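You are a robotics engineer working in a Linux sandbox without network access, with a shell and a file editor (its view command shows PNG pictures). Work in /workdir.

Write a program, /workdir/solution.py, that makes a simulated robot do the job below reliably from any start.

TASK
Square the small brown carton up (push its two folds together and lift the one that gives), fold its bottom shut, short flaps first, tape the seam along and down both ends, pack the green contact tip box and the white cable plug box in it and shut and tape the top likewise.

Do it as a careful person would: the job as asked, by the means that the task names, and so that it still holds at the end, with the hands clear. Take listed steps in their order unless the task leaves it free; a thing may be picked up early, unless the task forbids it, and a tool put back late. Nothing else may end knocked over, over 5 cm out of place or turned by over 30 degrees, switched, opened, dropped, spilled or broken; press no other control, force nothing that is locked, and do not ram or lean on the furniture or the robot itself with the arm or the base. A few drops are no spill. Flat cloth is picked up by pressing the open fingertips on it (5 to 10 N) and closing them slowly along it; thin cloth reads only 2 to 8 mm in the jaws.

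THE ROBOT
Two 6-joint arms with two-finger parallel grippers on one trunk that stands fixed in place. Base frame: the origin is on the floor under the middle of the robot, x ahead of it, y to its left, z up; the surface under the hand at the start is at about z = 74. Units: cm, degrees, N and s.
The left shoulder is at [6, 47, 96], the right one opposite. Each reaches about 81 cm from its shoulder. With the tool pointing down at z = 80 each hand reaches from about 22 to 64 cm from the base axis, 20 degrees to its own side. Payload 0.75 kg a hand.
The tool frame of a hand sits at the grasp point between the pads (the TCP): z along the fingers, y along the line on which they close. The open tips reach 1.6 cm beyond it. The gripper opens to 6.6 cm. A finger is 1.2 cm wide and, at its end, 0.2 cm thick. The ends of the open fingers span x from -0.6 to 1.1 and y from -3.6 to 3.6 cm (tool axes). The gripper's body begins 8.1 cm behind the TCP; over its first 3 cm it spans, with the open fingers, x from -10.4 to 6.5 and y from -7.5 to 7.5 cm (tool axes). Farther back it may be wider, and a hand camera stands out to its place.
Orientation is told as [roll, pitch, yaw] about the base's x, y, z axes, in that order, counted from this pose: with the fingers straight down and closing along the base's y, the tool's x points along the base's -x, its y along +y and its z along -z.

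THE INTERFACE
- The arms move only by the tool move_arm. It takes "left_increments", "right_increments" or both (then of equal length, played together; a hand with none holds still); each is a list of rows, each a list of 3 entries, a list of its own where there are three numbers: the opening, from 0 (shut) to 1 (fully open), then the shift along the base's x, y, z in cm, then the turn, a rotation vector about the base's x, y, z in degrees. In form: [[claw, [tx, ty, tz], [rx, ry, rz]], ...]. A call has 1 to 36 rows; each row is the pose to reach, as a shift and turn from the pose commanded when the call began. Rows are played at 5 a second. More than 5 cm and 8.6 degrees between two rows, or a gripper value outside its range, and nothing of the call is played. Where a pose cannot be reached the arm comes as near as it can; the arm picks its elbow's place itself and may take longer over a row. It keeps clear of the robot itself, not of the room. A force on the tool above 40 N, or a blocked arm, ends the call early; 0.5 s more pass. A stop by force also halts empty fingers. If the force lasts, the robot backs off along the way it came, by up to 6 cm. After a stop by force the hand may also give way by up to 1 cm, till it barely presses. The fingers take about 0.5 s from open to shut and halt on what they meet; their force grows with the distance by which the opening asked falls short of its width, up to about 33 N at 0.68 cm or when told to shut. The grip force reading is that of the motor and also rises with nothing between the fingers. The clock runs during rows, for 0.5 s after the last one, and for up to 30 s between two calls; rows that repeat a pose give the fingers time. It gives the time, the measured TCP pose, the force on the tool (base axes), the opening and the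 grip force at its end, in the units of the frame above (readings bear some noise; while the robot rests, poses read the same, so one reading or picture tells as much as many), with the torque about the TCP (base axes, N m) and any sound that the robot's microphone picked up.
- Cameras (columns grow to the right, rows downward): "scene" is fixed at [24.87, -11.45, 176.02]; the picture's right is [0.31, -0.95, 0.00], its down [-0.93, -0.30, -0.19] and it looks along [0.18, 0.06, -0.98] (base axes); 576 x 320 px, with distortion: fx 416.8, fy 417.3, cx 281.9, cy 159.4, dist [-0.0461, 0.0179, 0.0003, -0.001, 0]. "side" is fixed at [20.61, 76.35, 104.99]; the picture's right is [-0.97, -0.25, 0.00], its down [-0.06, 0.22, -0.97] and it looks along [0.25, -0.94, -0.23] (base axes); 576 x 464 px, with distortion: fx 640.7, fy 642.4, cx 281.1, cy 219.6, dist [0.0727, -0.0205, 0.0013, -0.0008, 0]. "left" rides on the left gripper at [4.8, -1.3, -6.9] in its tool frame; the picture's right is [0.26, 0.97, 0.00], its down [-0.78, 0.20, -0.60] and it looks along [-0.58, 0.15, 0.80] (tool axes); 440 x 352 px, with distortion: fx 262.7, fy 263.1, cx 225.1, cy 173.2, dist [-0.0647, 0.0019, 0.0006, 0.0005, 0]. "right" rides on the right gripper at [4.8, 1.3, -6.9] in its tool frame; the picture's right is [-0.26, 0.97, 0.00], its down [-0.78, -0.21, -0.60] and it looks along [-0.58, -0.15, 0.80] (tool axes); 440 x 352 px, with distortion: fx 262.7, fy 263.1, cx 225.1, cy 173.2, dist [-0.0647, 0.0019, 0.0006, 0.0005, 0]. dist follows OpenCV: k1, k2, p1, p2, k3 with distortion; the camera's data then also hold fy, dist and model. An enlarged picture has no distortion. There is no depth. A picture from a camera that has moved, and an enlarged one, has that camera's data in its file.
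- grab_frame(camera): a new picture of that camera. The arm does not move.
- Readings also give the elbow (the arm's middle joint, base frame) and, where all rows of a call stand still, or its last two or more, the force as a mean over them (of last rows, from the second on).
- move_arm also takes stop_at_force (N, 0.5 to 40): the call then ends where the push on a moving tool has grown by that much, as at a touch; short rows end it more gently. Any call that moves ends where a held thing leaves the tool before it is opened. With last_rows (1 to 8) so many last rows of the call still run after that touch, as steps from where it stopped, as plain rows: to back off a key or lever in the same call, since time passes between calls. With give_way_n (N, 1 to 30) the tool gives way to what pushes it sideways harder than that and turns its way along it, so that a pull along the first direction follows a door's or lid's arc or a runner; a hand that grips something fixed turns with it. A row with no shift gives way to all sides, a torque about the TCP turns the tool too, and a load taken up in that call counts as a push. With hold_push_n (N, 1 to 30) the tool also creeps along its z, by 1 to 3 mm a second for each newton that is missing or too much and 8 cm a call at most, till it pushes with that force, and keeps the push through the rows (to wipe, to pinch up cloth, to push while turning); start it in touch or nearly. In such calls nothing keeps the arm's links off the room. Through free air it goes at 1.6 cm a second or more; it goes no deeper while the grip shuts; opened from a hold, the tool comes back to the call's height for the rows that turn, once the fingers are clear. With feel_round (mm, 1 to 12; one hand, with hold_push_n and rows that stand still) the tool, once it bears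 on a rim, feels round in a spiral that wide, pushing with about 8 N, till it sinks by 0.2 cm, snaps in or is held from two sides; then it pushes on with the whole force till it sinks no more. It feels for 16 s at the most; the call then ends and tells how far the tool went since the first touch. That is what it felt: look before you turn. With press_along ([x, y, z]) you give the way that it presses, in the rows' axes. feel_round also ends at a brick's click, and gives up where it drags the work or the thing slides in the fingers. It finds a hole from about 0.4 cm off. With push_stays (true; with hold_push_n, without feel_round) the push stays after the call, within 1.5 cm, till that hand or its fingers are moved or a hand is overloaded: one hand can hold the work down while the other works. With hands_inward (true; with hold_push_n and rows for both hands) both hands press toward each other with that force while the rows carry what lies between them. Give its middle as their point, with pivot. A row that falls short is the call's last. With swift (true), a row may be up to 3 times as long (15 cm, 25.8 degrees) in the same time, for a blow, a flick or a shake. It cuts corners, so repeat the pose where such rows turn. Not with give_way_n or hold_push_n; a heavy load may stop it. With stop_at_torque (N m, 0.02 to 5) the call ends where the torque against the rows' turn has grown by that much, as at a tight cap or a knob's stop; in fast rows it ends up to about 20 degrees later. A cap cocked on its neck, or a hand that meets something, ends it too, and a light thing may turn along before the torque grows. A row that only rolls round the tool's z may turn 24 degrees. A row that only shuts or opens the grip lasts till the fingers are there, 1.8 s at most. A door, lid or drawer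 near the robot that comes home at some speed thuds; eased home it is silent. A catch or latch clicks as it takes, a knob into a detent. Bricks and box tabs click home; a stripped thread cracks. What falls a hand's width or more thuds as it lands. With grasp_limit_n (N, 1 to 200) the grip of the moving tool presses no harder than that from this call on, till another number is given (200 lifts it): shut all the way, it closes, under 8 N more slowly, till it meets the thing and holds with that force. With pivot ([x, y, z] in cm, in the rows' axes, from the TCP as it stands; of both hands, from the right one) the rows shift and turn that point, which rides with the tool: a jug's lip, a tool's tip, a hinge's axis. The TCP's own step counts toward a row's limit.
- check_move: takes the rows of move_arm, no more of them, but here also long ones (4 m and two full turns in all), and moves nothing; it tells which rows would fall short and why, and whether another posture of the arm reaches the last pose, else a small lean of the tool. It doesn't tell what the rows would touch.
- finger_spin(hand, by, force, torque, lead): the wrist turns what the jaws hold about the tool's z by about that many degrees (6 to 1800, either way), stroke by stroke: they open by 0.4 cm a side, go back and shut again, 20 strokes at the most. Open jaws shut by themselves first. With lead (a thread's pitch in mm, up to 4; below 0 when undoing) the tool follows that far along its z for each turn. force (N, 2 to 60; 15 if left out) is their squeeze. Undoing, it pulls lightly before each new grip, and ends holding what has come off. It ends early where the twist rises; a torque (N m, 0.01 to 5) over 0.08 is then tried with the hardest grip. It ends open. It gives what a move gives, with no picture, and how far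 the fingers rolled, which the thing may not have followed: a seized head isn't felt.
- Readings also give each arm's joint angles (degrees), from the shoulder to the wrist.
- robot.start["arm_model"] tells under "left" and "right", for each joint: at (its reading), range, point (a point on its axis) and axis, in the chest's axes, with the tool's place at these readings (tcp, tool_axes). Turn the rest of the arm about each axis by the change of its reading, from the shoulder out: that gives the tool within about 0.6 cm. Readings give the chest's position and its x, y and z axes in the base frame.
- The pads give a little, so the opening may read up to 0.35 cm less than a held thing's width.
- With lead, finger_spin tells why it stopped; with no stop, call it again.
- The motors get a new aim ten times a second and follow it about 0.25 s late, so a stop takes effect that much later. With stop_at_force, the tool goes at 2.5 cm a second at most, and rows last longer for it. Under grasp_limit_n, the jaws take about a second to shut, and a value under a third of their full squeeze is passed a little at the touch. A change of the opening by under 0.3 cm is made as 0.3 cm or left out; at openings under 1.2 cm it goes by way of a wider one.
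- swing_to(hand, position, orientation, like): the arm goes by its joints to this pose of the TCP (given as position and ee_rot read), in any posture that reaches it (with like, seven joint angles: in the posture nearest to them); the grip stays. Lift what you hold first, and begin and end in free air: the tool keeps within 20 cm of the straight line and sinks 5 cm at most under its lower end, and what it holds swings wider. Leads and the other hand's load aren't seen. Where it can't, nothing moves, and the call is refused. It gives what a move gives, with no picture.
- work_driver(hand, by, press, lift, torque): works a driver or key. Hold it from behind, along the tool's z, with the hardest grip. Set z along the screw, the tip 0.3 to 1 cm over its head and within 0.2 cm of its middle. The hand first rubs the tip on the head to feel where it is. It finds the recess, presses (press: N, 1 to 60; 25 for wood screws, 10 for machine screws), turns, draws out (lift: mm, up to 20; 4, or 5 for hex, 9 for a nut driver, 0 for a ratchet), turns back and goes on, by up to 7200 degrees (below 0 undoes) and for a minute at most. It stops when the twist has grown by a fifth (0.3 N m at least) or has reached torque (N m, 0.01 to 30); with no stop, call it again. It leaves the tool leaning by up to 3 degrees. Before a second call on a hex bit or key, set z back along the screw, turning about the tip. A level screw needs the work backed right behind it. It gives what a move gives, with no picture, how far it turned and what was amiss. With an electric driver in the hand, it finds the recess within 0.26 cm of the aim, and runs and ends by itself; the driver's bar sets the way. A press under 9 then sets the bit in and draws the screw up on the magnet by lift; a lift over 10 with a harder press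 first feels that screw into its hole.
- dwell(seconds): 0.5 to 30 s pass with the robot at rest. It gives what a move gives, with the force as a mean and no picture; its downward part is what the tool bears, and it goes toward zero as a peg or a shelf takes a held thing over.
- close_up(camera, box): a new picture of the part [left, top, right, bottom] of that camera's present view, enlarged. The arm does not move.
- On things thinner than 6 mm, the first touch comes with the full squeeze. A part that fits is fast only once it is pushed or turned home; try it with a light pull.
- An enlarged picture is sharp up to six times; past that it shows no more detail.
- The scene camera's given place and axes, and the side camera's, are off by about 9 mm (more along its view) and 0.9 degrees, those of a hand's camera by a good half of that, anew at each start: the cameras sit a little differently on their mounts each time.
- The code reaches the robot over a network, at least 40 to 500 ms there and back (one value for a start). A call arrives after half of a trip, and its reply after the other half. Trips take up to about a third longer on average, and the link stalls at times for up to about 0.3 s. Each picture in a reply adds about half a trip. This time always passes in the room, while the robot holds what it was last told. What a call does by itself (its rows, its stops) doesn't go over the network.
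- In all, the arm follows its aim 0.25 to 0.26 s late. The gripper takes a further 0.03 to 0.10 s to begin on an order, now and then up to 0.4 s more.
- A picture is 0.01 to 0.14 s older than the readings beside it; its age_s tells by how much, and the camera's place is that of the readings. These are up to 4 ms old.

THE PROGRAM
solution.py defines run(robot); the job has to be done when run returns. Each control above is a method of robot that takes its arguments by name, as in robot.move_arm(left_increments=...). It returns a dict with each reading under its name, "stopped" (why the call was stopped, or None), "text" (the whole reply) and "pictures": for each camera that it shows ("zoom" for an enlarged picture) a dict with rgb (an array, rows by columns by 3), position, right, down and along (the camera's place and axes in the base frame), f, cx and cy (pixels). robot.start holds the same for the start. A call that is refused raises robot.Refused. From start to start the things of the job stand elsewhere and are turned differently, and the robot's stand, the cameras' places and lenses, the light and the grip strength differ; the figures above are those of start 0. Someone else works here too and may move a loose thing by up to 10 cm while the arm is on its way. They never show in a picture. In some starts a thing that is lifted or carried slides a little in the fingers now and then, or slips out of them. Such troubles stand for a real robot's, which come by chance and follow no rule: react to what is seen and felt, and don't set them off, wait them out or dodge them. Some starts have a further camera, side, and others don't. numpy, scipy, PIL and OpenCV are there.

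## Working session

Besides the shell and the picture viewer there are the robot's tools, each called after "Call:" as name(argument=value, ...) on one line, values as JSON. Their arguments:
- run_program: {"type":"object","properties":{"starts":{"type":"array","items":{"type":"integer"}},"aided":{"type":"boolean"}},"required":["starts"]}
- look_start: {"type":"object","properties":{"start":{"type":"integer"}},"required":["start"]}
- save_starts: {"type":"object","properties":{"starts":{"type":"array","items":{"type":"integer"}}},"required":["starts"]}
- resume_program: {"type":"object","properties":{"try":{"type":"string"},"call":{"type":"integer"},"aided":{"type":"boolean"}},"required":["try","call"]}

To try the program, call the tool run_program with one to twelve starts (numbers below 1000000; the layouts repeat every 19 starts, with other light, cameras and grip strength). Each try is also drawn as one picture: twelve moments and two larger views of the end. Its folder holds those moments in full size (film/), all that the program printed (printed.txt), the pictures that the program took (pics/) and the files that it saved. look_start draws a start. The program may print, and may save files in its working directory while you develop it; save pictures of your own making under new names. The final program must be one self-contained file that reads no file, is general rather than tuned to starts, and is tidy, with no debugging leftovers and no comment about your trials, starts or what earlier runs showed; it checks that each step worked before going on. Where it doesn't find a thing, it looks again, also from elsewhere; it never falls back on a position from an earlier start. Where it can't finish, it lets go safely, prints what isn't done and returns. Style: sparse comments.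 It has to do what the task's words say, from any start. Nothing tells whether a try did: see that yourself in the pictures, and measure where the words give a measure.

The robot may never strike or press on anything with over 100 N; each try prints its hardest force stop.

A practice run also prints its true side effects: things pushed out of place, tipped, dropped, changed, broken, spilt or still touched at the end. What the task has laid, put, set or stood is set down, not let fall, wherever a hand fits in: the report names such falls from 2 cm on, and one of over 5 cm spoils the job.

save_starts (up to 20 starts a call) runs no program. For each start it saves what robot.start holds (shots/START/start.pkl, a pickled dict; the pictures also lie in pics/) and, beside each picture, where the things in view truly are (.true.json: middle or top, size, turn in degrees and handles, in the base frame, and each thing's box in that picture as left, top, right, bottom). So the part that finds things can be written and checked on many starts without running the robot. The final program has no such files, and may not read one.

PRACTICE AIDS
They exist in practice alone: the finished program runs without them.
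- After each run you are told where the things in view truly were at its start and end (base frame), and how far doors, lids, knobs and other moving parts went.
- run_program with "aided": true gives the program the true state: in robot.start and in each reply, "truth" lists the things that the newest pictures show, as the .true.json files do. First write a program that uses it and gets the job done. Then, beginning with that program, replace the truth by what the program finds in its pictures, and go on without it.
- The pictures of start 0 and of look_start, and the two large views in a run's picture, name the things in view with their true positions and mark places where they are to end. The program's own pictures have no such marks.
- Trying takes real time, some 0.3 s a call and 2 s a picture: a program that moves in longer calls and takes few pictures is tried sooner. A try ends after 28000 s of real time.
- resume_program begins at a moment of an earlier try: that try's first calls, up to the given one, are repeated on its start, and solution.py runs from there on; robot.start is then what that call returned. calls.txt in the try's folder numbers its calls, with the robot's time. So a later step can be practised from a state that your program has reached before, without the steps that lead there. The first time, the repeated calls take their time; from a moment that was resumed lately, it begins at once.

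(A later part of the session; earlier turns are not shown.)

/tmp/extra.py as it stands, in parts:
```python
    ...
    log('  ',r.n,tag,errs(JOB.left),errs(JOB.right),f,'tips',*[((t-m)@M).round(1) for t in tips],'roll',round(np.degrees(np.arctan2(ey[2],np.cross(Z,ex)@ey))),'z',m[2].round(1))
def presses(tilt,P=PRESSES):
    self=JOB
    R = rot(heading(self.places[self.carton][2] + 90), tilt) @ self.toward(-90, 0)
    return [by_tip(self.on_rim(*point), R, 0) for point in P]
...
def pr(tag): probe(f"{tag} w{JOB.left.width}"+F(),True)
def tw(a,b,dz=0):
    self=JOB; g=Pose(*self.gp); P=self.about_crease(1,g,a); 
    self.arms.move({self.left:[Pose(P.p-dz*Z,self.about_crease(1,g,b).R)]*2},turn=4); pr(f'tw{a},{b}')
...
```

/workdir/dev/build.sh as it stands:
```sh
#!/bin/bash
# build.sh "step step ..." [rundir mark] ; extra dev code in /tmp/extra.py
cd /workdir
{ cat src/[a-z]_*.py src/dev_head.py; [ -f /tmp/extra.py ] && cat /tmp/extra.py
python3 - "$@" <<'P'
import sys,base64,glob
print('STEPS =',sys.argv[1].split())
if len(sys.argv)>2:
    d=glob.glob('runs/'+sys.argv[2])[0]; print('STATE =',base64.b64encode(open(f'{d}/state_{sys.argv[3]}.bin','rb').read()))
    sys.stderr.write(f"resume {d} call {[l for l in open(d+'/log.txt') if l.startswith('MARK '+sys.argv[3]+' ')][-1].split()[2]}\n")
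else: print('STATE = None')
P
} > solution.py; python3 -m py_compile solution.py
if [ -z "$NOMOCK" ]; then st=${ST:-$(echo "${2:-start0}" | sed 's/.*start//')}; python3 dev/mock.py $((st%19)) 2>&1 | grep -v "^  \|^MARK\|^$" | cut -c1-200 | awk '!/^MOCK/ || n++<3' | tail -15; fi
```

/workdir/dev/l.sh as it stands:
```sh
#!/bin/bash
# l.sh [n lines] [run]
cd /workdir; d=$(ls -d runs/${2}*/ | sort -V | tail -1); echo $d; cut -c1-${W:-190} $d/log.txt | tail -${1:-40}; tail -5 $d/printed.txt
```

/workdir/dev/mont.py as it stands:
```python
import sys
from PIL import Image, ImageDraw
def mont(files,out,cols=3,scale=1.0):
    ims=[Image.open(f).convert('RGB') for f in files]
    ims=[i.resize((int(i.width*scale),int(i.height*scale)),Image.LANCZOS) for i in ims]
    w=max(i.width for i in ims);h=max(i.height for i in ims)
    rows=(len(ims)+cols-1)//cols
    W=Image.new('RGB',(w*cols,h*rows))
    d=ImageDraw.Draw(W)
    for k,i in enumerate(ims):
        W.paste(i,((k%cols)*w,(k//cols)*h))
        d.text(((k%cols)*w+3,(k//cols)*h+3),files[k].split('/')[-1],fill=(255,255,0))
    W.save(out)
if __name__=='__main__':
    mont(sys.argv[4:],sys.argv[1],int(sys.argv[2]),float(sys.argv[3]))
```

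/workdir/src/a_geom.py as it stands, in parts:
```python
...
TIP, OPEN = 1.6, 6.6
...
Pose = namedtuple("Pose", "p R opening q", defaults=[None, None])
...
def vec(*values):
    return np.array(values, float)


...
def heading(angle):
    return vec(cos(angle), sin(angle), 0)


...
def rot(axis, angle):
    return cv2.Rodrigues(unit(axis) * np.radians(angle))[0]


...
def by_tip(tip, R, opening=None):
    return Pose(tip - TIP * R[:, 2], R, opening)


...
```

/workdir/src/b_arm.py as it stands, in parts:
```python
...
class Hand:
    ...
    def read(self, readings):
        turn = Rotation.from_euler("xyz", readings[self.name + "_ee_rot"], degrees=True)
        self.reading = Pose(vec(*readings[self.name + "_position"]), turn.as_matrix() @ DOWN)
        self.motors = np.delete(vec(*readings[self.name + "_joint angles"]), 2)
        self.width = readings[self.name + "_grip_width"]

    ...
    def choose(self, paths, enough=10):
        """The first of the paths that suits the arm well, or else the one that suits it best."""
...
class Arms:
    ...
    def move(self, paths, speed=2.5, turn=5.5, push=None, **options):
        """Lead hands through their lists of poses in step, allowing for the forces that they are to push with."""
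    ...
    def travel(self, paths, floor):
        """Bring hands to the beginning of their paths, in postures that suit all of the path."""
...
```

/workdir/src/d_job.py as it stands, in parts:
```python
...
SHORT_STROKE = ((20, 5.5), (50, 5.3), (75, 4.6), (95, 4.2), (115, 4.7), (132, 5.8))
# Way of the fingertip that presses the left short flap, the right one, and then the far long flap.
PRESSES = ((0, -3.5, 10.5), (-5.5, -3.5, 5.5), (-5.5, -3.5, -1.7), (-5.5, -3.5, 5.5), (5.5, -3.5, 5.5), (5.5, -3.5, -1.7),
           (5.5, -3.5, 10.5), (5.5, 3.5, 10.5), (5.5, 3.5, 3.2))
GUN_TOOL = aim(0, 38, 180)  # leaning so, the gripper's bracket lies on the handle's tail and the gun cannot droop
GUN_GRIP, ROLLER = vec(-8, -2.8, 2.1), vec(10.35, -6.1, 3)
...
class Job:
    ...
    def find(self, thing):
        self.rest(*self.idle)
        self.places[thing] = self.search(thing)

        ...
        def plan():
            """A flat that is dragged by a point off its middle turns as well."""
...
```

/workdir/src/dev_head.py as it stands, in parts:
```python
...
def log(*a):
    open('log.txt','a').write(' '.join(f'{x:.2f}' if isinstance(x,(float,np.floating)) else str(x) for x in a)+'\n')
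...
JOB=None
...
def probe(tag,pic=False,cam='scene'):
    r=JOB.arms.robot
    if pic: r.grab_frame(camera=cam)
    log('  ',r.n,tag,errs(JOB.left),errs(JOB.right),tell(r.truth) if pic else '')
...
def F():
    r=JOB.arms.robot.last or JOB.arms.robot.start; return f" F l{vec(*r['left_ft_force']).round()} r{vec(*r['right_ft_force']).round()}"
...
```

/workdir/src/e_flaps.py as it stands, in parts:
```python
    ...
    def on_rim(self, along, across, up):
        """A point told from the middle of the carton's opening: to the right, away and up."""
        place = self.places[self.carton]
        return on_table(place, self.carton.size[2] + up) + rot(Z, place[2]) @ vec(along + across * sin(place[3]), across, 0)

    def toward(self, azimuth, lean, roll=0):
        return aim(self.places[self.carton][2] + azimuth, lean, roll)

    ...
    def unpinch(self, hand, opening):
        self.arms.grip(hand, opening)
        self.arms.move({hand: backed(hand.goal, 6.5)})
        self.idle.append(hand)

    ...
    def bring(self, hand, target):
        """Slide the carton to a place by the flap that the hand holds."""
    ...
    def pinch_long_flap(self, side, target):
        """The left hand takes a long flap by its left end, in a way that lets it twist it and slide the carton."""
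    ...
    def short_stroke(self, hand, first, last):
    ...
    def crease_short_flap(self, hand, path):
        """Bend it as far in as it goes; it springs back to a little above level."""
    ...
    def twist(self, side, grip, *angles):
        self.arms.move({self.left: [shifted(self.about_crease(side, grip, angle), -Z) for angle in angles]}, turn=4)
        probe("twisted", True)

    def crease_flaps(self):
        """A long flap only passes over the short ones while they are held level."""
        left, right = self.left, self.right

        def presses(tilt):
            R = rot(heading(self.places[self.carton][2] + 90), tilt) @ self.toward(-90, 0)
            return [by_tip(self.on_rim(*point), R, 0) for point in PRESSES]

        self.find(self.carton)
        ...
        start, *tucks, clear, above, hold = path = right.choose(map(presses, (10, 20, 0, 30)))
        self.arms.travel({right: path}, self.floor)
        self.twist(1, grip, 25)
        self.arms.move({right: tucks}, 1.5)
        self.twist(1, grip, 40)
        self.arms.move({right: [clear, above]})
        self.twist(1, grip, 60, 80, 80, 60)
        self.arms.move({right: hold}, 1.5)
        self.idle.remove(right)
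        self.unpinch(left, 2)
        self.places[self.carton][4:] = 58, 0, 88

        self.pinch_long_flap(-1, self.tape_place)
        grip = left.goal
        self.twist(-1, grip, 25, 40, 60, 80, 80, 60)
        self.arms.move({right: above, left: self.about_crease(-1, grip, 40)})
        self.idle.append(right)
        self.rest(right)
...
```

Call:
resume_program(try="084_start0", call=430, aided=true)

```text
start 0: the program ran to its end; ended at 802 s after 49 calls; force stops 0; side effects: sp carton back top is still touched; picture: runs/085_start0/film.png
truly, at the start (base frame, cm): small brown carton middle [46.1, -7.1, 74.2], turned -90.0 degrees; green contact tip box middle [40.8, 17.8, 75.7], turned 77.0 degrees; small brown carton inside top [41.7, -7.1, 82.8], turned -90.0 degrees; white cable plug box middle [56.5, 21.0, 76.2], turned -20.0 degrees; small brown carton left bottom flap middle [37.1, -3.7, 74.9], turned to 0.0 degrees (shut 90.0, open 0.0); small brown carton left wall middle [46.1, -3.6, 74.9], turned to 2.0 degrees (shut 90.0, open 0.0); small brown carton front bottom flap middle [36.8, -7.2, 74.2], turned to 0.0 degrees (shut 90.0, open 0.0); small brown carton back bottom flap middle [36.9, -24.2, 75.2], turned to 0.0 degrees (shut 90.0, open 0.0); small brown carton left top flap middle [55.1, -3.5, 74.9], turned to 0.0 degrees (shut 90.0, open 0.0); folded orange t-shirt middle [51.0, 46.6, 76.9], turned -89.0 degrees; folded orange t-shirt middle [51.6, 45.8, 74.9], turned -91.0 degrees; small brown carton back wall middle [46.3, -24.1, 75.2], turned to 178.0 degrees (shut 90.0, open 0.0); small brown carton front top flap middle [55.5, -7.1, 74.2], turned to 0.0 degrees (shut 90.0, open 0.0)
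truly, at the end (base frame, cm): small brown carton middle [33.0, -20.6, 79.2], turned 124.0 degrees; green contact tip box middle [43.4, -13.5, 77.0], turned 126.0 degrees; small brown carton inside top [40.4, -15.6, 75.2], turned 124.0 degrees; white cable plug box middle [37.3, -18.1, 77.2], turned -57.0 degrees; small brown carton front top flap middle [32.5, -20.9, 88.6], turned to -1.5 degrees (shut 90.0, open 0.0); small brown carton left top flap middle [44.5, -22.8, 86.0], turned to 66.4 degrees (shut 90.0, open 0.0); small brown carton right top flap middle [35.4, -9.1, 86.1], turned to 66.1 degrees (shut 90.0, open 0.0); small brown carton back top flap middle [46.7, -11.4, 89.4], turned to 5.9 degrees (shut 90.0, open 0.0); small brown carton right wall middle [33.5, -5.6, 79.6], turned to 89.9 degrees (shut 90.0, open 0.0); small brown carton back wall middle [47.5, -10.9, 80.1], turned to 90.1 degrees (shut 90.0, open 0.0); small brown carton left wall middle [47.0, -25.9, 79.7], turned to 89.9 degrees (shut 90.0, open 0.0); small brown carton front bottom flap middle [36.8, -18.0, 74.4], turned to 89.9 degrees (shut 90.0, open 0.0); small brown carton left bottom flap middle [44.8, -22.2, 75.0], turned to 89.7 degrees (shut 90.0, open 0.0); small brown carton right bottom flap middle [36.1, -9.1, 75.0], turned to 89.7 degrees (shut 90.0, open 0.0); small brown carton back bottom flap middle [44.1, -13.2, 74.8], turned to 89.8 degrees (shut 90.0, open 0.0); red tape gun middle [46.9, -54.6, 76.9], turned 9.0 degrees
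truly, parts that move: small brown carton left bottom flap turns from 90 (shut) to 0 (open) degrees: 0 at the start, 0 to 89.8 on the way, 89.7 at the end; small brown carton left wall turns from 90 (shut) to 0 (open) degrees: 2 at the start, 2 to 89.9 on the way, 89.9 at the end; small brown carton front bottom flap turns from 90 (shut) to 0 (open) degrees: 0 at the start, 0 to 90.1 on the way, 89.9 at the end; small brown carton back bottom flap turns from 90 (shut) to 0 (open) degrees: 0 at the start, 0 to 90 on the way, 89.8 at the end; small brown carton left top flap turns from 90 (shut) to 0 (open) degrees: 0 at the start, 0 to 118.8 on the way, 66.4 at the end; small brown carton back wall turns from 90 (shut) to 0 (open) degrees: 178 at the start, 90.1 to 178 on the way, 90.1 at the end; small brown carton front top flap turns from 90 (shut) to 0 (open) degrees: 0 at the start, -2.8 to 0 on the way, -1.5 at the end; small brown carton right top flap turns from 90 (shut) to 0 (open) degrees: -0 at the start, -0 to 119.2 on the way, 66.1 at the end
```

```bash
cd /workdir; W=260 dev/l.sh 15 | sed 's/backB:90 //;s/frontB:90 leftB:90//;s/rightB:90//'
```

```text
runs/085_start0/
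   452  F l[-2.  3.  0.] r[-1.  1.  8.] l[ 0.12 -0.02  0.06] r[-0.27  0.32  0.21] W89.9 c:[30.6, -18.3, 79.2] y112.0 t90  leftT:119  rightT:62
   454  F l[-2.  4. -0.] r[-7.  0.  0.] l[ 0.12 -0.02  0.06] r[-0.08 -0.22 -0.26] W89.9 c:[30.6, -18.3, 79.2] y112.0 t90  leftT:62  rightT:62
MARK ready 457
   459 tw10,25 w0.61 F l[ 2. -0.  2.] r[-0. -0.  2.] l[-0.03  0.04  0.54] r[-0.23  0.2  -0.38] W89.9 backT:5 c:[32.1, -19.5, 79.2] y119.0 t89  leftT:62  rightT:62
   461 (-5.5, -3.5, -1.7) w0.61 F l[ 2. -0.  2.] r[2. 0. 5.] l[-0.04  0.08  0.51] r[-0.16  0.17  0.09] W89.9 backT:5 c:[32.1, -19.5, 79.2] y119.0 t89  leftT:62  rightT:101
   463 (-5.5, -3.5, 5.5) w0.61 F l[ 2. -1.  3.] r[-1. -0. -4.] l[-0.06  0.12  0.44] r[-0.16  0.16 -0.38] W89.9 backT:5 c:[32.1, -19.5, 79.2] y119.0 t89  leftT:62  rightT:64
   465 (5.5, -3.5, -1.7) w0.61 F l[ 1. -0.  2.] r[3. 1. 4.] l[-0.06  0.11  0.47] r[ 0.1  -0.15 -0.09] W89.9 backT:5 c:[32.1, -19.5, 79.2] y119.0 t89  leftT:100  rightT:64
   467 (5.5, -3.5, 5.5) w0.61 F l[1. 0. 2.] r[-0.  0. -4.] l[-0.06  0.11  0.47] r[ 0.16 -0.15 -0.4 ] W89.9 backT:5 c:[32.1, -19.5, 79.2] y119.0 t89  leftT:64  rightT:64
   469 tw14,32 w0.78 F l[1. 2. 7.] r[ 0.  1. -4.] l[0.16 0.06 0.67] r[ 0.19 -0.16 -0.37] W89.9 backT:5 c:[32.9, -20.1, 79.2] y122.0 t88  leftT:64  rightT:64
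   471 (-5.5, -3.5, -1.7) w0.78 F l[1. 1. 6.] r[0. 3. 6.] l[0.17 0.1  0.6 ] r[-0.18  0.21  0.11] W89.9 backT:6 c:[33.0, -20.1, 79.2] y122.0 t89  leftT:64  rightT:102
   473 (-5.5, -3.5, 5.5) w0.78 F l[0. 2. 6.] r[ 0.  0. -4.] l[0.14 0.14 0.53] r[-0.12 -0.05 -0.32] W89.9 backT:6 c:[33.0, -20.2, 79.2] y122.0 t89  leftT:64  rightT:66
   475 (5.5, -3.5, -1.7) w0.78 F l[ 3. -5.  4.] r[-3.  4. 15.] l[0.07 0.08 0.46] r[-0.24  0.75  0.59] W89.9 backT:6 c:[33.1, -20.4, 79.2] y123.0 t89 frontB:90 frontT:-3 leftB:90 leftT:90  rightT:66
   477 (5.5, -3.5, 5.5) w0.78 F l[ 1. -1.  4.] r[-1. -0. -5.] l[0.07 0.08 0.46] r[ 0.04 -0.08 -0.39] W89.9 backT:6 c:[33.1, -20.4, 79.2] y123.0 t89  leftT:66  rightT:66
   479 tw20,40 w1.07 F l[0. 1. 9.] r[ 2.  1. -4.] l[ 0.09 -0.09  1.14] r[ 0.07 -0.06 -0.27] W89.9 backT:6 c:[33.0, -20.6, 79.2] y124.0 t87  leftT:66  rightT:66
MARK exp 479
```

```bash
cd /workdir; python3 - <<'P'
from PIL import Image
a=Image.open('runs/083_start0/pics/485_zoom.png').crop((0,0,220,140)).resize((660,420),Image.LANCZOS)
b=Image.open('runs/084_start0/pics/507_zoom.png').crop((0,0,240,140)).resize((720,420),Image.LANCZOS)
import glob
c=Image.open('start0/pics/000_side.png')
m=Image.new('RGB',(1380,420+464)); m.paste(a,(0,0)); m.paste(b,(660,0)); m.paste(c,(0,420))
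f=sorted(glob.glob('runs/055_start0/pics/*side.png')); m.paste(Image.open(f[len(f)//2]),(660,420)); m.save('m1.png')
P
```

```text
(no output)
```

View /workdir/m1.png

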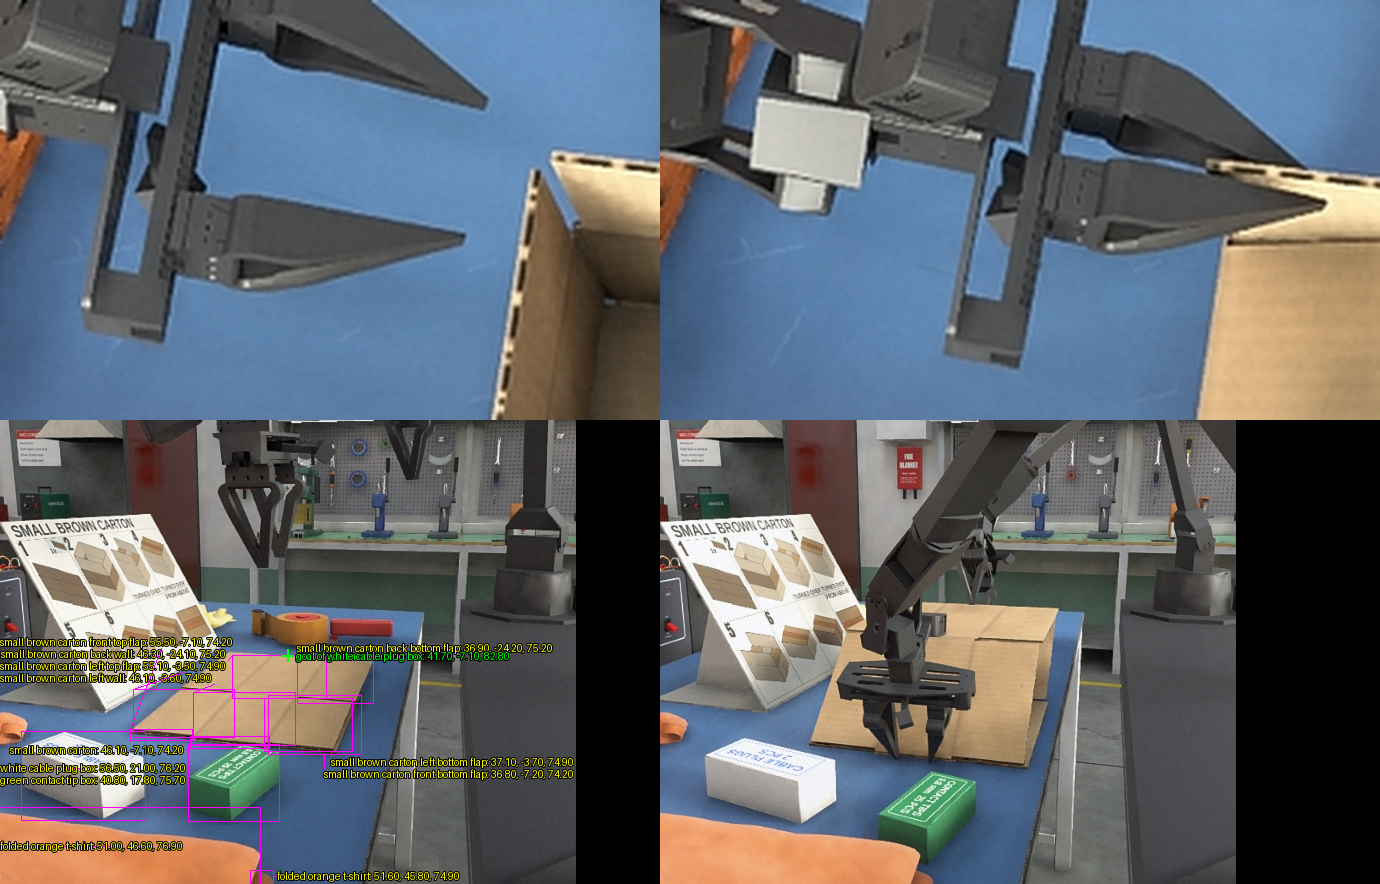

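```bash
cd /workdir; cat >> /tmp/extra.py <<'P'
def both(along,across,up,b=30,g=17):
    self=JOB; R=rot(heading(self.places[self.carton][2]+90),b)@self.toward(90,g)
    tips=[R@vec(0.25,k*3.5,TIP) for k in (1,-1)]
    return Pose(self.on_rim(along,across,up)-max(tips,key=lambda t:t[2]),R,OPEN)
def exp():
    self=JOB; right=self.right
    path=[both(*p) for p in ((-5.8,0.7,13),(-5.8,0.7,5),(-5.2,0.7,2.5),(-4.9,0.7,-0.2))]
    log(right.plan(path))
    self.arms.travel({right:path},self.floor)
    self.arms.move({right:path[1]}); pr('a')
    self.arms.move({right:path[2]},1.2); pr('b')
    self.arms.move({right:[path[3]]*2},1.2); pr('c'); probe('',True,'side')
    tw(25,25); tw(40,40)
    self.arms.move({right:[path[2],path[0]]},1.5); pr('d')
    tw(60,60); tw(80,80)
P
dev/build.sh "exp" 085_start0 ready
```

```text
(25, array([ 36.14,   8.8 , 102.39,  32.54,  48.49,  -0.34]))
== 0 rows 99resume runs/085_start0 call 457
```

Call:
resume_program(try="085_start0", call=457, aided=true)

```text
start 0: the program ran to its end; ended at 806 s after 20 calls; force stops 0; side effects: sp carton back top is still touched; sp carton right top is still touched; picture: runs/086_start0/film.png
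truly, at the start (base frame, cm): small brown carton middle [46.1, -7.1, 74.2], turned -90.0 degrees; green contact tip box middle [40.8, 17.8, 75.7], turned 77.0 degrees; small brown carton inside top [41.7, -7.1, 82.8], turned -90.0 degrees; white cable plug box middle [56.5, 21.0, 76.2], turned -20.0 degrees; small brown carton left bottom flap middle [37.1, -3.7, 74.9], turned to 0.0 degrees (shut 90.0, open 0.0); small brown carton left wall middle [46.1, -3.6, 74.9], turned to 2.0 degrees (shut 90.0, open 0.0); small brown carton front bottom flap middle [36.8, -7.2, 74.2], turned to 0.0 degrees (shut 90.0, open 0.0); small brown carton back bottom flap middle [36.9, -24.2, 75.2], turned to 0.0 degrees (shut 90.0, open 0.0); small brown carton left top flap middle [55.1, -3.5, 74.9], turned to 0.0 degrees (shut 90.0, open 0.0); folded orange t-shirt middle [51.0, 46.6, 76.9], turned -89.0 degrees; folded orange t-shirt middle [51.6, 45.8, 74.9], turned -91.0 degrees; small brown carton back wall middle [46.3, -24.1, 75.2], turned to 178.0 degrees (shut 90.0, open 0.0); small brown carton front top flap middle [55.5, -7.1, 74.2], turned to 0.0 degrees (shut 90.0, open 0.0)
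truly, at the end (base frame, cm): small brown carton middle [31.7, -19.0, 79.2], turned 116.0 degrees; green contact tip box middle [42.7, -13.4, 76.5], turned 118.0 degrees; small brown carton inside top [39.5, -15.2, 74.8], turned 116.0 degrees; white cable plug box middle [36.1, -17.2, 77.0], turned -65.0 degrees; small brown carton right top flap middle [36.0, -8.1, 84.0], turned to 88.7 degrees (shut 90.0, open 0.0); small brown carton right wall middle [34.1, -4.2, 79.2], turned to 89.9 degrees (shut 90.0, open 0.0); small brown carton back top flap middle [43.6, -13.1, 85.7], turned to 71.3 degrees (shut 90.0, open 0.0); small brown carton right bottom flap middle [36.0, -8.1, 74.6], turned to 89.7 degrees (shut 90.0, open 0.0); small brown carton front top flap middle [31.6, -19.0, 88.6], turned to -1.3 degrees (shut 90.0, open 0.0); small brown carton back wall middle [47.2, -11.3, 79.3], turned to 90.1 degrees (shut 90.0, open 0.0); small brown carton back bottom flap middle [43.4, -13.2, 74.2], turned to 90.0 degrees (shut 90.0, open 0.0); small brown carton left top flap middle [42.9, -22.2, 84.0], turned to 88.6 degrees (shut 90.0, open 0.0); small brown carton front bottom flap middle [35.6, -17.1, 74.2], turned to 90.0 degrees (shut 90.0, open 0.0); small brown carton left bottom flap middle [43.0, -22.2, 74.6], turned to 89.7 degrees (shut 90.0, open 0.0); small brown carton left wall middle [44.9, -26.1, 79.3], turned to 89.9 degrees (shut 90.0, open 0.0); carton leaflet middle [75.2, -23.2, 87.3], turned -93.0 degrees
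truly, parts that move: small brown carton left bottom flap turns from 90 (shut) to 0 (open) degrees: 0 at the start, 0 to 89.7 on the way, 89.7 at the end; small brown carton left wall turns from 90 (shut) to 0 (open) degrees: 2 at the start, 2 to 89.9 on the way, 89.9 at the end; small brown carton front bottom flap turns from 90 (shut) to 0 (open) degrees: 0 at the start, 0 to 90 on the way, 90 at the end; small brown carton back bottom flap turns from 90 (shut) to 0 (open) degrees: 0 at the start, 0 to 90 on the way, 90 at the end; small brown carton left top flap turns from 90 (shut) to 0 (open) degrees: 0 at the start, 0 to 118.8 on the way, 88.6 at the end; small brown carton back wall turns from 90 (shut) to 0 (open) degrees: 178 at the start, 90.1 to 178 on the way, 90.1 at the end; small brown carton front top flap turns from 90 (shut) to 0 (open) degrees: 0 at the start, -1.4 to 0 on the way, -1.3 at the end; small brown carton right top flap turns from 90 (shut) to 0 (open) degrees: 62.5 at the start, 62.4 to 88.7 on the way, 88.7 at the end
```

```bash
cd /workdir; W=260 dev/l.sh 15 | sed 's/backB:90 //;s/frontB:90//;s/leftB:90//;s/rightB:90//'; python3 dev/mont.py m1.png 3 0.8 $(ls runs/086_start0/pics/*.png | tail -7 | head -6)
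```

```text
runs/086_start0/
(25, array([ 36.14,   8.8 , 102.39,  32.54,  48.49,  -0.34]))
   462 a w0.26 F l[-1.  2.  1.] r[1. 0. 2.] l[ 0.17 -0.09  0.12] r[-0.19  0.23 -0.28] W89.9 c:[30.6, -18.4, 79.2] y112.0 t90   leftT:62  rightT:62
   464 b w0.26 F l[-1. -3.  0.] r[-0.  6.  6.] l[-0.1  -0.28  0.01] r[-0.37  0.57  0.08] W89.9 c:[30.8, -18.9, 79.2] y114.0 t90   leftT:72  rightT:64
   466 c w0.26 F l[-1. -5.  0.] r[-1.  5.  4.] l[-0.35 -0.47  0.02] r[-0.39  0.46  0.08] W89.9 c:[31.0, -19.5, 79.2] y116.0 t90   leftT:94  rightT:87
   467  l[-0.35 -0.47  0.02] r[-0.39  0.46  0.08] W89.9 c:[31.0, -19.5, 79.2] y116.0 t90   leftT:94  rightT:87
   469 tw25,25 w0.35 F l[ 2. -4.  4.] r[1. 3. 4.] l[0.16 0.02 0.43] r[-0.19  0.16 -0.06] W89.9 backT:17 c:[31.5, -19.5, 79.2] y118.0 t90   leftT:96  rightT:88
   471 tw40,40 w0.38 F l[ 4. -7.  4.] r[0. 3. 5.] l[-0.   -0.08  0.58] r[-0.24  0.13 -0.11] W89.9 backT:31 c:[31.5, -19.5, 79.2] y118.0 t90   leftT:96  rightT:88
   473 d w0.38 F l[ 0. -3.  4.] r[ 0.  0. -4.] l[-0.01 -0.03  0.47] r[-0.01  0.01 -0.36] W89.9 backT:32 c:[31.5, -19.5, 79.2] y118.0 t90   leftT:85  rightT:86
   475 tw60,60 w0.38 F l[-4.  5.  4.] r[ 1.  0. -3.] l[-0.13 -0.14  0.55] r[-0.02  0.09 -0.25] W89.9 backT:52 c:[31.5, -19.2, 79.2] y117.0 t90   leftT:87  rightT:88
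   477 tw80,80 w0.35 F l[-3.  4.  6.] r[-0.  1. -4.] l[-0.03 -0.21  0.64] r[ 0.02  0.12 -0.11] W89.9 backT:71 c:[31.7, -19.0, 79.2] y116.0 t90   leftT:89  rightT:89
MARK exp 477
```

View /workdir/m1.png

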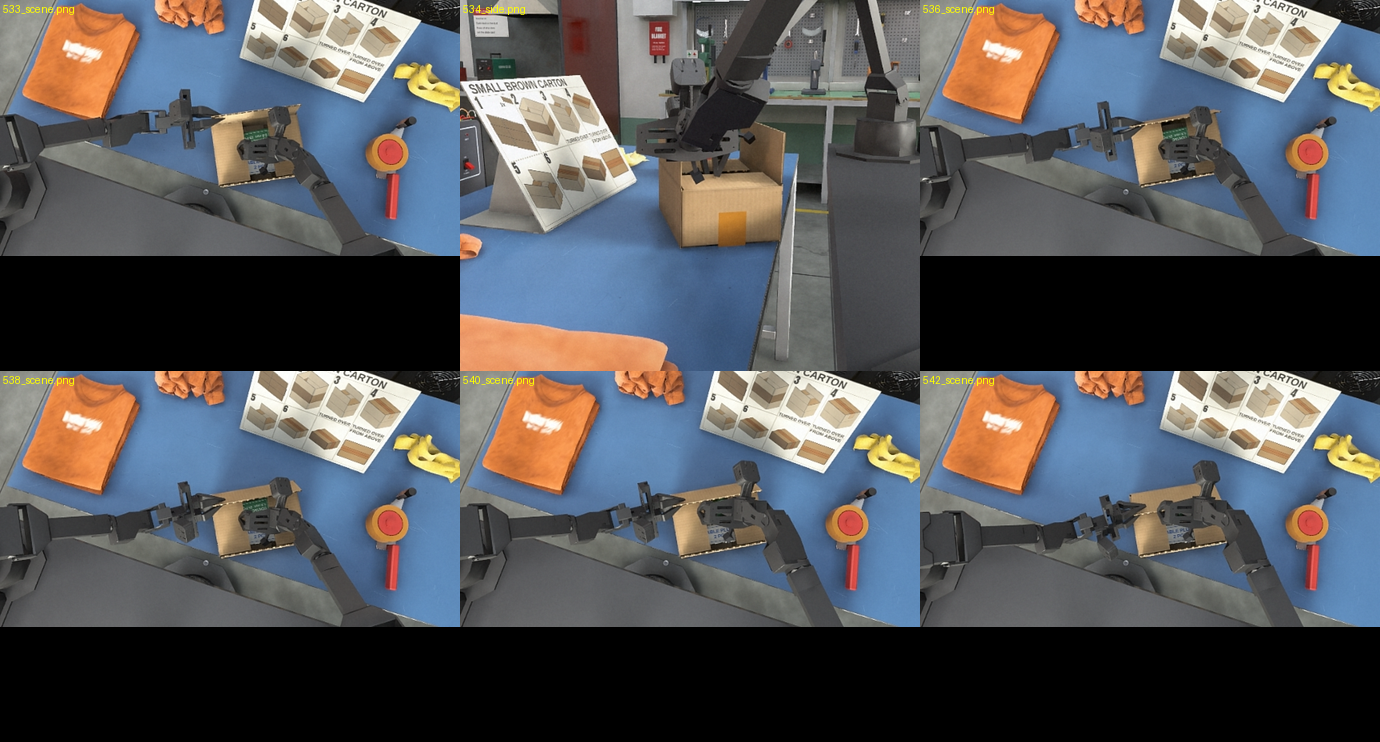

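```bash
cd /workdir; python3 - <<'P'
s=open('src/e_flaps.py').read()
a=s.index('    def crease_flaps(self)'); b=s.index('        self.idle.remove(right)\n        self.unpinch(left, 2)')
s=s[:a]+'''    def over_short_flaps(self, along, up):
        """Tilted so, the open right hand has a fingertip on the left short flap and a finger's back on the right one."""
        R = rot(heading(self.places[self.carton][2] + 90), 31) @ self.toward(90, 20)
        return Pose(self.on_rim(along, 1.2, up) - R @ vec(0.25, 3.5 * np.sign(R[2, 1]), TIP), R, OPEN)

    def crease_flaps(self):
        """A long flap only passes over the short ones while both are held level."""
        left, right = self.left, self.right
        self.find(self.carton)
        self.pinch_long_flap(1, self.work_place)
        self.bring(left, self.work_place)
        grip = left.goal
        path = self.short_stroke(right, 6, 3.5)
        self.arms.travel({right: path}, self.floor)
        self.crease_short_flap(right, path)
        clear, *down = (self.over_short_flaps(*step) for step in ((-6.2, 13), (-6.2, 5), (-5.8, 2), (-5.5, -1.2)))
        above, hold = right.choose([by_tip(self.on_rim(5.5, 3.5, up), R, 0) for up in (11, 3.2)] for R in (
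            rot(heading(self.places[self.carton][2] + 90), tilt) @ self.toward(90, 0) for tilt in (15, 25, 35)))
        self.arms.travel({right: [clear, *down, clear, above, hold]}, self.floor)
        self.arms.move({right: down[0]})
        self.arms.move({right: down[1:]}, 1.2)
        probe("both" + F(), True)
        self.twist(1, grip, 25, 45, 45)
        self.arms.move({right: [down[1], clear, above]}, 1.8)
        self.twist(1, grip, 60, 80, 80, 60)
        self.arms.move({right: hold}, 1.5)
'''+s[b:]
open('src/e_flaps.py','w').write(s)
s=open('src/d_job.py').read()
a=s.index('# Way of the fingertip that presses'); b=s.index('GUN_TOOL =')
open('src/d_job.py','w').write(s[:a]+s[b:])
s=open('/tmp/extra.py').read(); open('/tmp/extra.py','w').write(s[:s.index('def presses')])
P
dev/build.sh "crease_flaps fold_long_flaps take_gun lay_tape anchor lay_tape2 put_gun_back" 084_start0 crease_left_flap
```

```text
== 0 rows 954resume runs/084_start0 call 430
```

Call:
resume_program(try="084_start0", call=430, aided=true)

```text
start 0: the program ran to its end; ended at 958 s after 138 calls; force stops 0; side effects: none; picture: runs/087_start0/film.png
truly, at the start (base frame, cm): small brown carton middle [46.1, -7.1, 74.2], turned -90.0 degrees; green contact tip box middle [40.8, 17.8, 75.7], turned 77.0 degrees; small brown carton inside top [41.7, -7.1, 82.8], turned -90.0 degrees; white cable plug box middle [56.5, 21.0, 76.2], turned -20.0 degrees; small brown carton left bottom flap middle [37.1, -3.7, 74.9], turned to 0.0 degrees (shut 90.0, open 0.0); small brown carton left wall middle [46.1, -3.6, 74.9], turned to 2.0 degrees (shut 90.0, open 0.0); small brown carton front bottom flap middle [36.8, -7.2, 74.2], turned to 0.0 degrees (shut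 90.0, open 0.0); small brown carton back bottom flap middle [36.9, -24.2, 75.2], turned to 0.0 degrees (shut 90.0, open 0.0); small brown carton left top flap middle [55.1, -3.5, 74.9], turned to 0.0 degrees (shut 90.0, open 0.0); folded orange t-shirt middle [51.0, 46.6, 76.9], turned -89.0 degrees; folded orange t-shirt middle [51.6, 45.8, 74.9], turned -91.0 degrees; small brown carton back wall middle [46.3, -24.1, 75.2], turned to 178.0 degrees (shut 90.0, open 0.0); small brown carton front top flap middle [55.5, -7.1, 74.2], turned to 0.0 degrees (shut 90.0, open 0.0)
truly, at the end (base frame, cm): small brown carton middle [33.8, -21.5, 79.2], turned 135.0 degrees; red tape gun middle [47.2, -54.9, 76.9], turned 9.0 degrees; folded orange t-shirt middle [51.0, 46.6, 76.9], turned -89.0 degrees
truly, parts that move: small brown carton left bottom flap turns from 90 (shut) to 0 (open) degrees: 0 at the start, 0 to 89.7 on the way, 89.7 at the end; small brown carton left wall turns from 90 (shut) to 0 (open) degrees: 2 at the start, 2 to 89.9 on the way, 89.9 at the end; small brown carton front bottom flap turns from 90 (shut) to 0 (open) degrees: 0 at the start, 0 to 90 on the way, 90 at the end; small brown carton back bottom flap turns from 90 (shut) to 0 (open) degrees: 0 at the start, 0 to 90 on the way, 90 at the end; small brown carton left top flap turns from 90 (shut) to 0 (open) degrees: 0 at the start, 0 to 119 on the way, 90 at the end; small brown carton back wall turns from 90 (shut) to 0 (open) degrees: 178 at the start, 90.1 to 178 on the way, 90.1 at the end; small brown carton front top flap turns from 90 (shut) to 0 (open) degrees: 0 at the start, -1.4 to 90.3 on the way, 90.2 at the end; small brown carton right top flap turns from 90 (shut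) to 0 (open) degrees: 62.5 at the start, 62.4 to 97.5 on the way, 90 at the end
```

```bash
cd /workdir; W=230 dev/l.sh 70 | sed 's/backB:90 //;s/frontB:90//;s/leftB:90//;s/rightB:90//'
```

```text
runs/087_start0/
  see 433 carto 2 [ 39.7  -4.6 -79.7  -0.    0.4  -0.   -0.6] [ 0.  -0.1 -0.7]
  see 438 carto 2 [ 39.8  -4.9 -79.7  -0.1   0.7  -0.    1.9] [ 0.1 -0.5 -0.7]
   443 pinched 0.26 l[0.12 0.   0.13] r[-0.52  0.02 -0.21] W89.9 c:[31.2, -6.1, 79.2] y101.0 t90    rightT:62
  see 444 carto 1 [ 39.7  -4.6 -79.7  -0.2   0.5  -0.   -0.5] [-0.  -0.2 -0.7]
  see 446 carto 1 [ 38.7 -15.  -67.4   0.1   0.2  -0.    1.9] [-0.  -0.4 -0.4]
   450  F l[-3.  4. -0.] r[ 8. -0.  5.] l[-0.09 -0.17  0.13] r[ 0.37 -0.14 -0.16] W89.9 c:[30.3, -18.0, 79.2] y112.0 t90   leftT:65  rightT:62
   452  F l[-2.  2. -1.] r[-2.  0.  9.] l[-0.09 -0.17  0.13] r[-0.24  0.31  0.22] W89.9 c:[30.3, -18.0, 79.2] y112.0 t90   leftT:119  rightT:62
   454  F l[-4.  3. -0.] r[-6. -0. -1.] l[-0.06 -0.21  0.2 ] r[-0.07 -0.22 -0.37] W89.9 c:[30.3, -18.0, 79.2] y112.0 t90   leftT:62  rightT:62
   458 both F l[-2. -1. -0.] r[1. 5. 6.] l[-0.37 -0.49  0.17] r[-0.25  0.48  0.3 ] W89.9 c:[30.7, -19.1, 79.2] y115.0 t90   leftT:98  rightT:95
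   460 twisted l[-0.43 -0.56  1.28] r[-0.25  0.21  0.02] W89.9 backT:40 c:[30.9, -19.1, 79.2] y116.0 t90   leftT:100  rightT:98
   463 twisted l[-0.16 -0.4   0.89] r[ 0.17 -0.22 -0.19] W89.9 backT:59 c:[31.4, -18.7, 79.2] y115.0 t90   leftT:88  rightT:88
  see 469 carto 2 [ 39.1 -15.3 -65.2   0.7  58.    0.   88. ] [-0.2 -0.3 -0.2]
   473 pinched 0.23 l[ 0.08  0.16 -0.2 ] r[ 0.03 -0.15 -0.18] W89.9 backT:64 c:[31.4, -18.6, 79.2] y115.0 t90   leftT:88  rightT:88
   475 twisted l[0.24 0.05 0.55] r[ 0.01 -0.19 -0.32] W89.9 backT:64 c:[31.4, -18.9, 79.2] y116.0 t90  frontT:60  leftT:88  rightT:88
  see 478 carto 1 [ 38.7 -15.3 -65.7   0.7  34.4  40.   88. ] [-0.1 -0.4 -0.7]
  see 480 carto 1 [ 39.3 -15.9 -47.7   0.6  36.1  39.2  88. ] [-0.2 -0.3 -0.7]
   483 let go l[ 0.06  0.23 -0.35] r[-0.4  -0.12 -0.15] W89.9 backT:34 c:[33.0, -21.4, 79.2] y132.0 t90  frontT:35  leftT:86  rightT:86
MARK crease_flaps 483
  see 487 carto 3 [ 39.2 -15.9 -47.8   0.4  37.6  27.8  88.6] [-0.3 -0.3  0.2]
   489 down F l[-2.  6. -1.] r[-10.  -9.  18.] l[ 0.1   0.03 -0.2 ] r[-0.36 -0.27 -0.71] W89.9 backT:34 c:[33.9, -21.0, 79.2] y135.0 t90  frontT:90  leftT:90  rightT:90
   491 down F l[-3. 20. 22.] r[-10. -10.  18.] l[ 1.37  1.11 -0.79] r[-0.28 -0.3  -0.81] W89.9 backT:90 c:[33.9, -21.0, 79.2] y135.0 t90  frontT:90  leftT:90  rightT:90
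   493 shut F l[-1. 15. 20.] r[-0.  1. -4.] l[ 1.31  0.85 -0.73] r[-0.09 -0.04 -0.06] W89.9 backT:90 c:[33.9, -21.3, 79.2] y135.0 t90  frontT:90  leftT:90  rightT:90
MARK fold_long_flaps 493
  see 496 tape  2 [ 50.  -53.7   6.6] [-0.2 -0.7 -2.4]
  see 498 tape  1 [ 49.4 -53.5   8.1] [-0.8 -0.5 -0.9]
   501 gun l[ 1.25  0.69 -0.77] r[ 0.08  0.17 -0.18] W89.9 backT:90 c:[33.9, -21.4, 79.2] y135.0 t90  frontT:90  leftT:90  rightT:90
MARK take_gun 502
  see 503 carto 1 [ 39.8 -15.5 -45.3   0.3  90.   90.   90. ] [-0.3 -0.3 -0.3]
   507 (15.5, -5.5, 8) roller [15.2  0.8 -6.2] dev [-1.  3.  0.] e [ 0.   0.1 -0.5] w 2.17 c [ 40.  -15.4 135. ]
  >> 510 heard: rip
   511 (13.5, -5.5, 8) roller [13.6  0.9 -5.7] dev [-0.  3.  0.] e [-0.   0.1 -0. ] w 2.20 c [ 40.  -15.4 135. ]
  >> 512 heard: snap, rip
   513 (13.5, -3, 8) roller [13.8  1.1 -2.6] dev [-1.  3.  1.] e [-0.1  0.3  0.6] w 2.20 c [ 39.9 -15.4 135. ]
  >> 514 heard: rip
   515 (13.5, -0.6, 8) roller [13.8  1.1 -0.1] dev [-1.  3.  1.] e [-0.1  0.2  0.6] w 2.20 c [ 39.9 -15.4 135. ]
   517 (13.9, 2.3, 10) roller [14.1  1.4  2.9] dev [-0.  3.  1.] e [0.1 0.1 0.8] w 2.17 c [ 39.9 -15.4 135. ]
   519 (11.4, 2.5, 14) roller [11.1  1.4  2.8] dev [-0.  3.  1.] e [-0.1  0.3  0.5] w 2.17 c [ 39.9 -15.4 135. ]
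  >> 520 heard: rip
   521 (11.2, 1.7, 15) roller [10.6  0.7  1.3] dev [-0.  3.  0.] e [-0.3  0.2 -0.2] w 2.20 c [ 39.9 -15.4 135. ]
  >> 522 heard: rip
   523 (7.5, 1.7, 17) roller [7.3 0.5 1.3] dev [-0.  2.  0.] e [-0.3  0.1 -0.2] w 2.17 c [ 39.9 -15.4 135. ]
  >> 524 heard: rip
   525 (4, 1.7, 18) roller [3.9 0.4 1.3] dev [-0.  3.  1.] e [-0.3  0.1 -0.3] w 2.17 c [ 39.9 -15.4 135. ]
MARK lay_tape 525
   530 anchor F l[-1.  2. 26.] r[1. 1. 2.] l[ 0.04  0.44 -0.76] r[-0.47  0.18 -0.17] W89.9 backT:90 c:[33.8, -21.5, 79.2] y135.0 t90  frontT:90  leftT:90  rightT:90
MARK anchor 530
  >> 531 heard: rip
   532 (0, 1.7, 18) roller [-0.5  0.4  1.4] dev [-1.  2.  0.] e [-0.3  0.5 -0.2] w 2.17 c [ 39.9 -15.4 135. ]
  >> 533 heard: rip
   534 (-4, 1.7, 22) roller [-4.6  0.6  1.4] dev [-1.  3. -0.] e [-0.3  0.3 -0.3] w 2.17 c [ 39.9 -15.4 135. ]
  >> 535 heard: rip
   536 (-8, 1.7, 38) roller [-8.9  0.6  1.3] dev [-1.  3. -0.] e [-0.6  0.4 -0.2] w 2.17 c [ 39.9 -15.4 135. ]
   538 (-11.6, 1.7, 56) roller [-11.5   0.6   1.7] dev [-1.  3. -0.] e [ 0.2 -0.1  0.1] w 2.17 c [ 39.9 -15.4 135. ]
   540 (-14.2, 1, 56) roller [-12.5  -0.2   3. ] dev [-1. -1.  2.] e [ 1.2 -0.4  1.3] w 2.23 c [ 39.9 -15.4 135. ]
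   542 (-14.2, -0.6, 56) roller [-12.3  -0.2   3.3] dev [-1. -3.  4.] e [0.7 0.  2.3] w 2.29 c [ 39.9 -15.4 135. ]
  >> 543 heard: rip
   544 (-13.5, -0.6, 56) roller [-13.5  -0.4   0.3] dev [-0. -2. -0.] e [0.2 0.1 1. ] w 2.17 c [ 39.9 -15.4 135. ]
   546 (-13.5, -3, 56) roller [-13.6  -0.5  -3.1] dev [-0. -2. -0.] e [0.1 0.  0.3] w 2.17 c [ 39.9 -15.4 135. ]
  >> 547 heard: snap, rip
   548 (-13.5, -6, 56) roller [-13.8  -0.6  -6.3] dev [-0. -2. -1.] e [ 0.1 -0.1  0.2] w 2.20 c [ 39.9 -15.4 135. ]
   550 (-19, -5, 48) roller [-19.9  -0.6  -5.4] dev [-0. -2. -1.] e [-0.4  0.3  0. ] w 2.17 c [ 39.9 -15.4 135. ]
  >> 551 heard: snap
   552 (-21, 5, 30) roller [-21.8  -0.6   5.1] dev [ 0. -2. -1.] e [-0.2  0.3  0.4] w 2.20 c [ 39.9 -15.4 135. ]
MARK lay_tape2 557
   567 taped l[-0.37 -0.3  -0.  ] r[-0.13  0.07  0.16] c:[33.8, -21.5, 79.2] y135.0 t90
   568 taped l[-0.37 -0.3  -0.  ] r[-0.13  0.07  0.16] c:[33.8, -21.5, 79.2] y135.0 t90
MARK put_gun_back 568
```

```bash
cd /workdir; ls runs/087_start0/pics/*.png | tail -4; python3 - <<'P'
from PIL import Image
import glob
f=sorted(glob.glob('runs/087_start0/pics/*.png'))
side=[x for x in f if 'side' in x][-1]; sc=[x for x in f if 'scene' in x]
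a=Image.open(side).crop((150,130,400,330)).resize((750,600),Image.LANCZOS)
b=Image.open(sc[-1]).crop((220,80,420,250)).resize((706,600),Image.LANCZOS)
m=Image.new('RGB',(1456,600)); m.paste(a,(0,0)); m.paste(b,(750,0)); m.save('m1.png')
P
```

```text
runs/087_start0/pics/615_scene.png
runs/087_start0/pics/617_scene.png
runs/087_start0/pics/632_side.png
runs/087_start0/pics/633_scene.png
```

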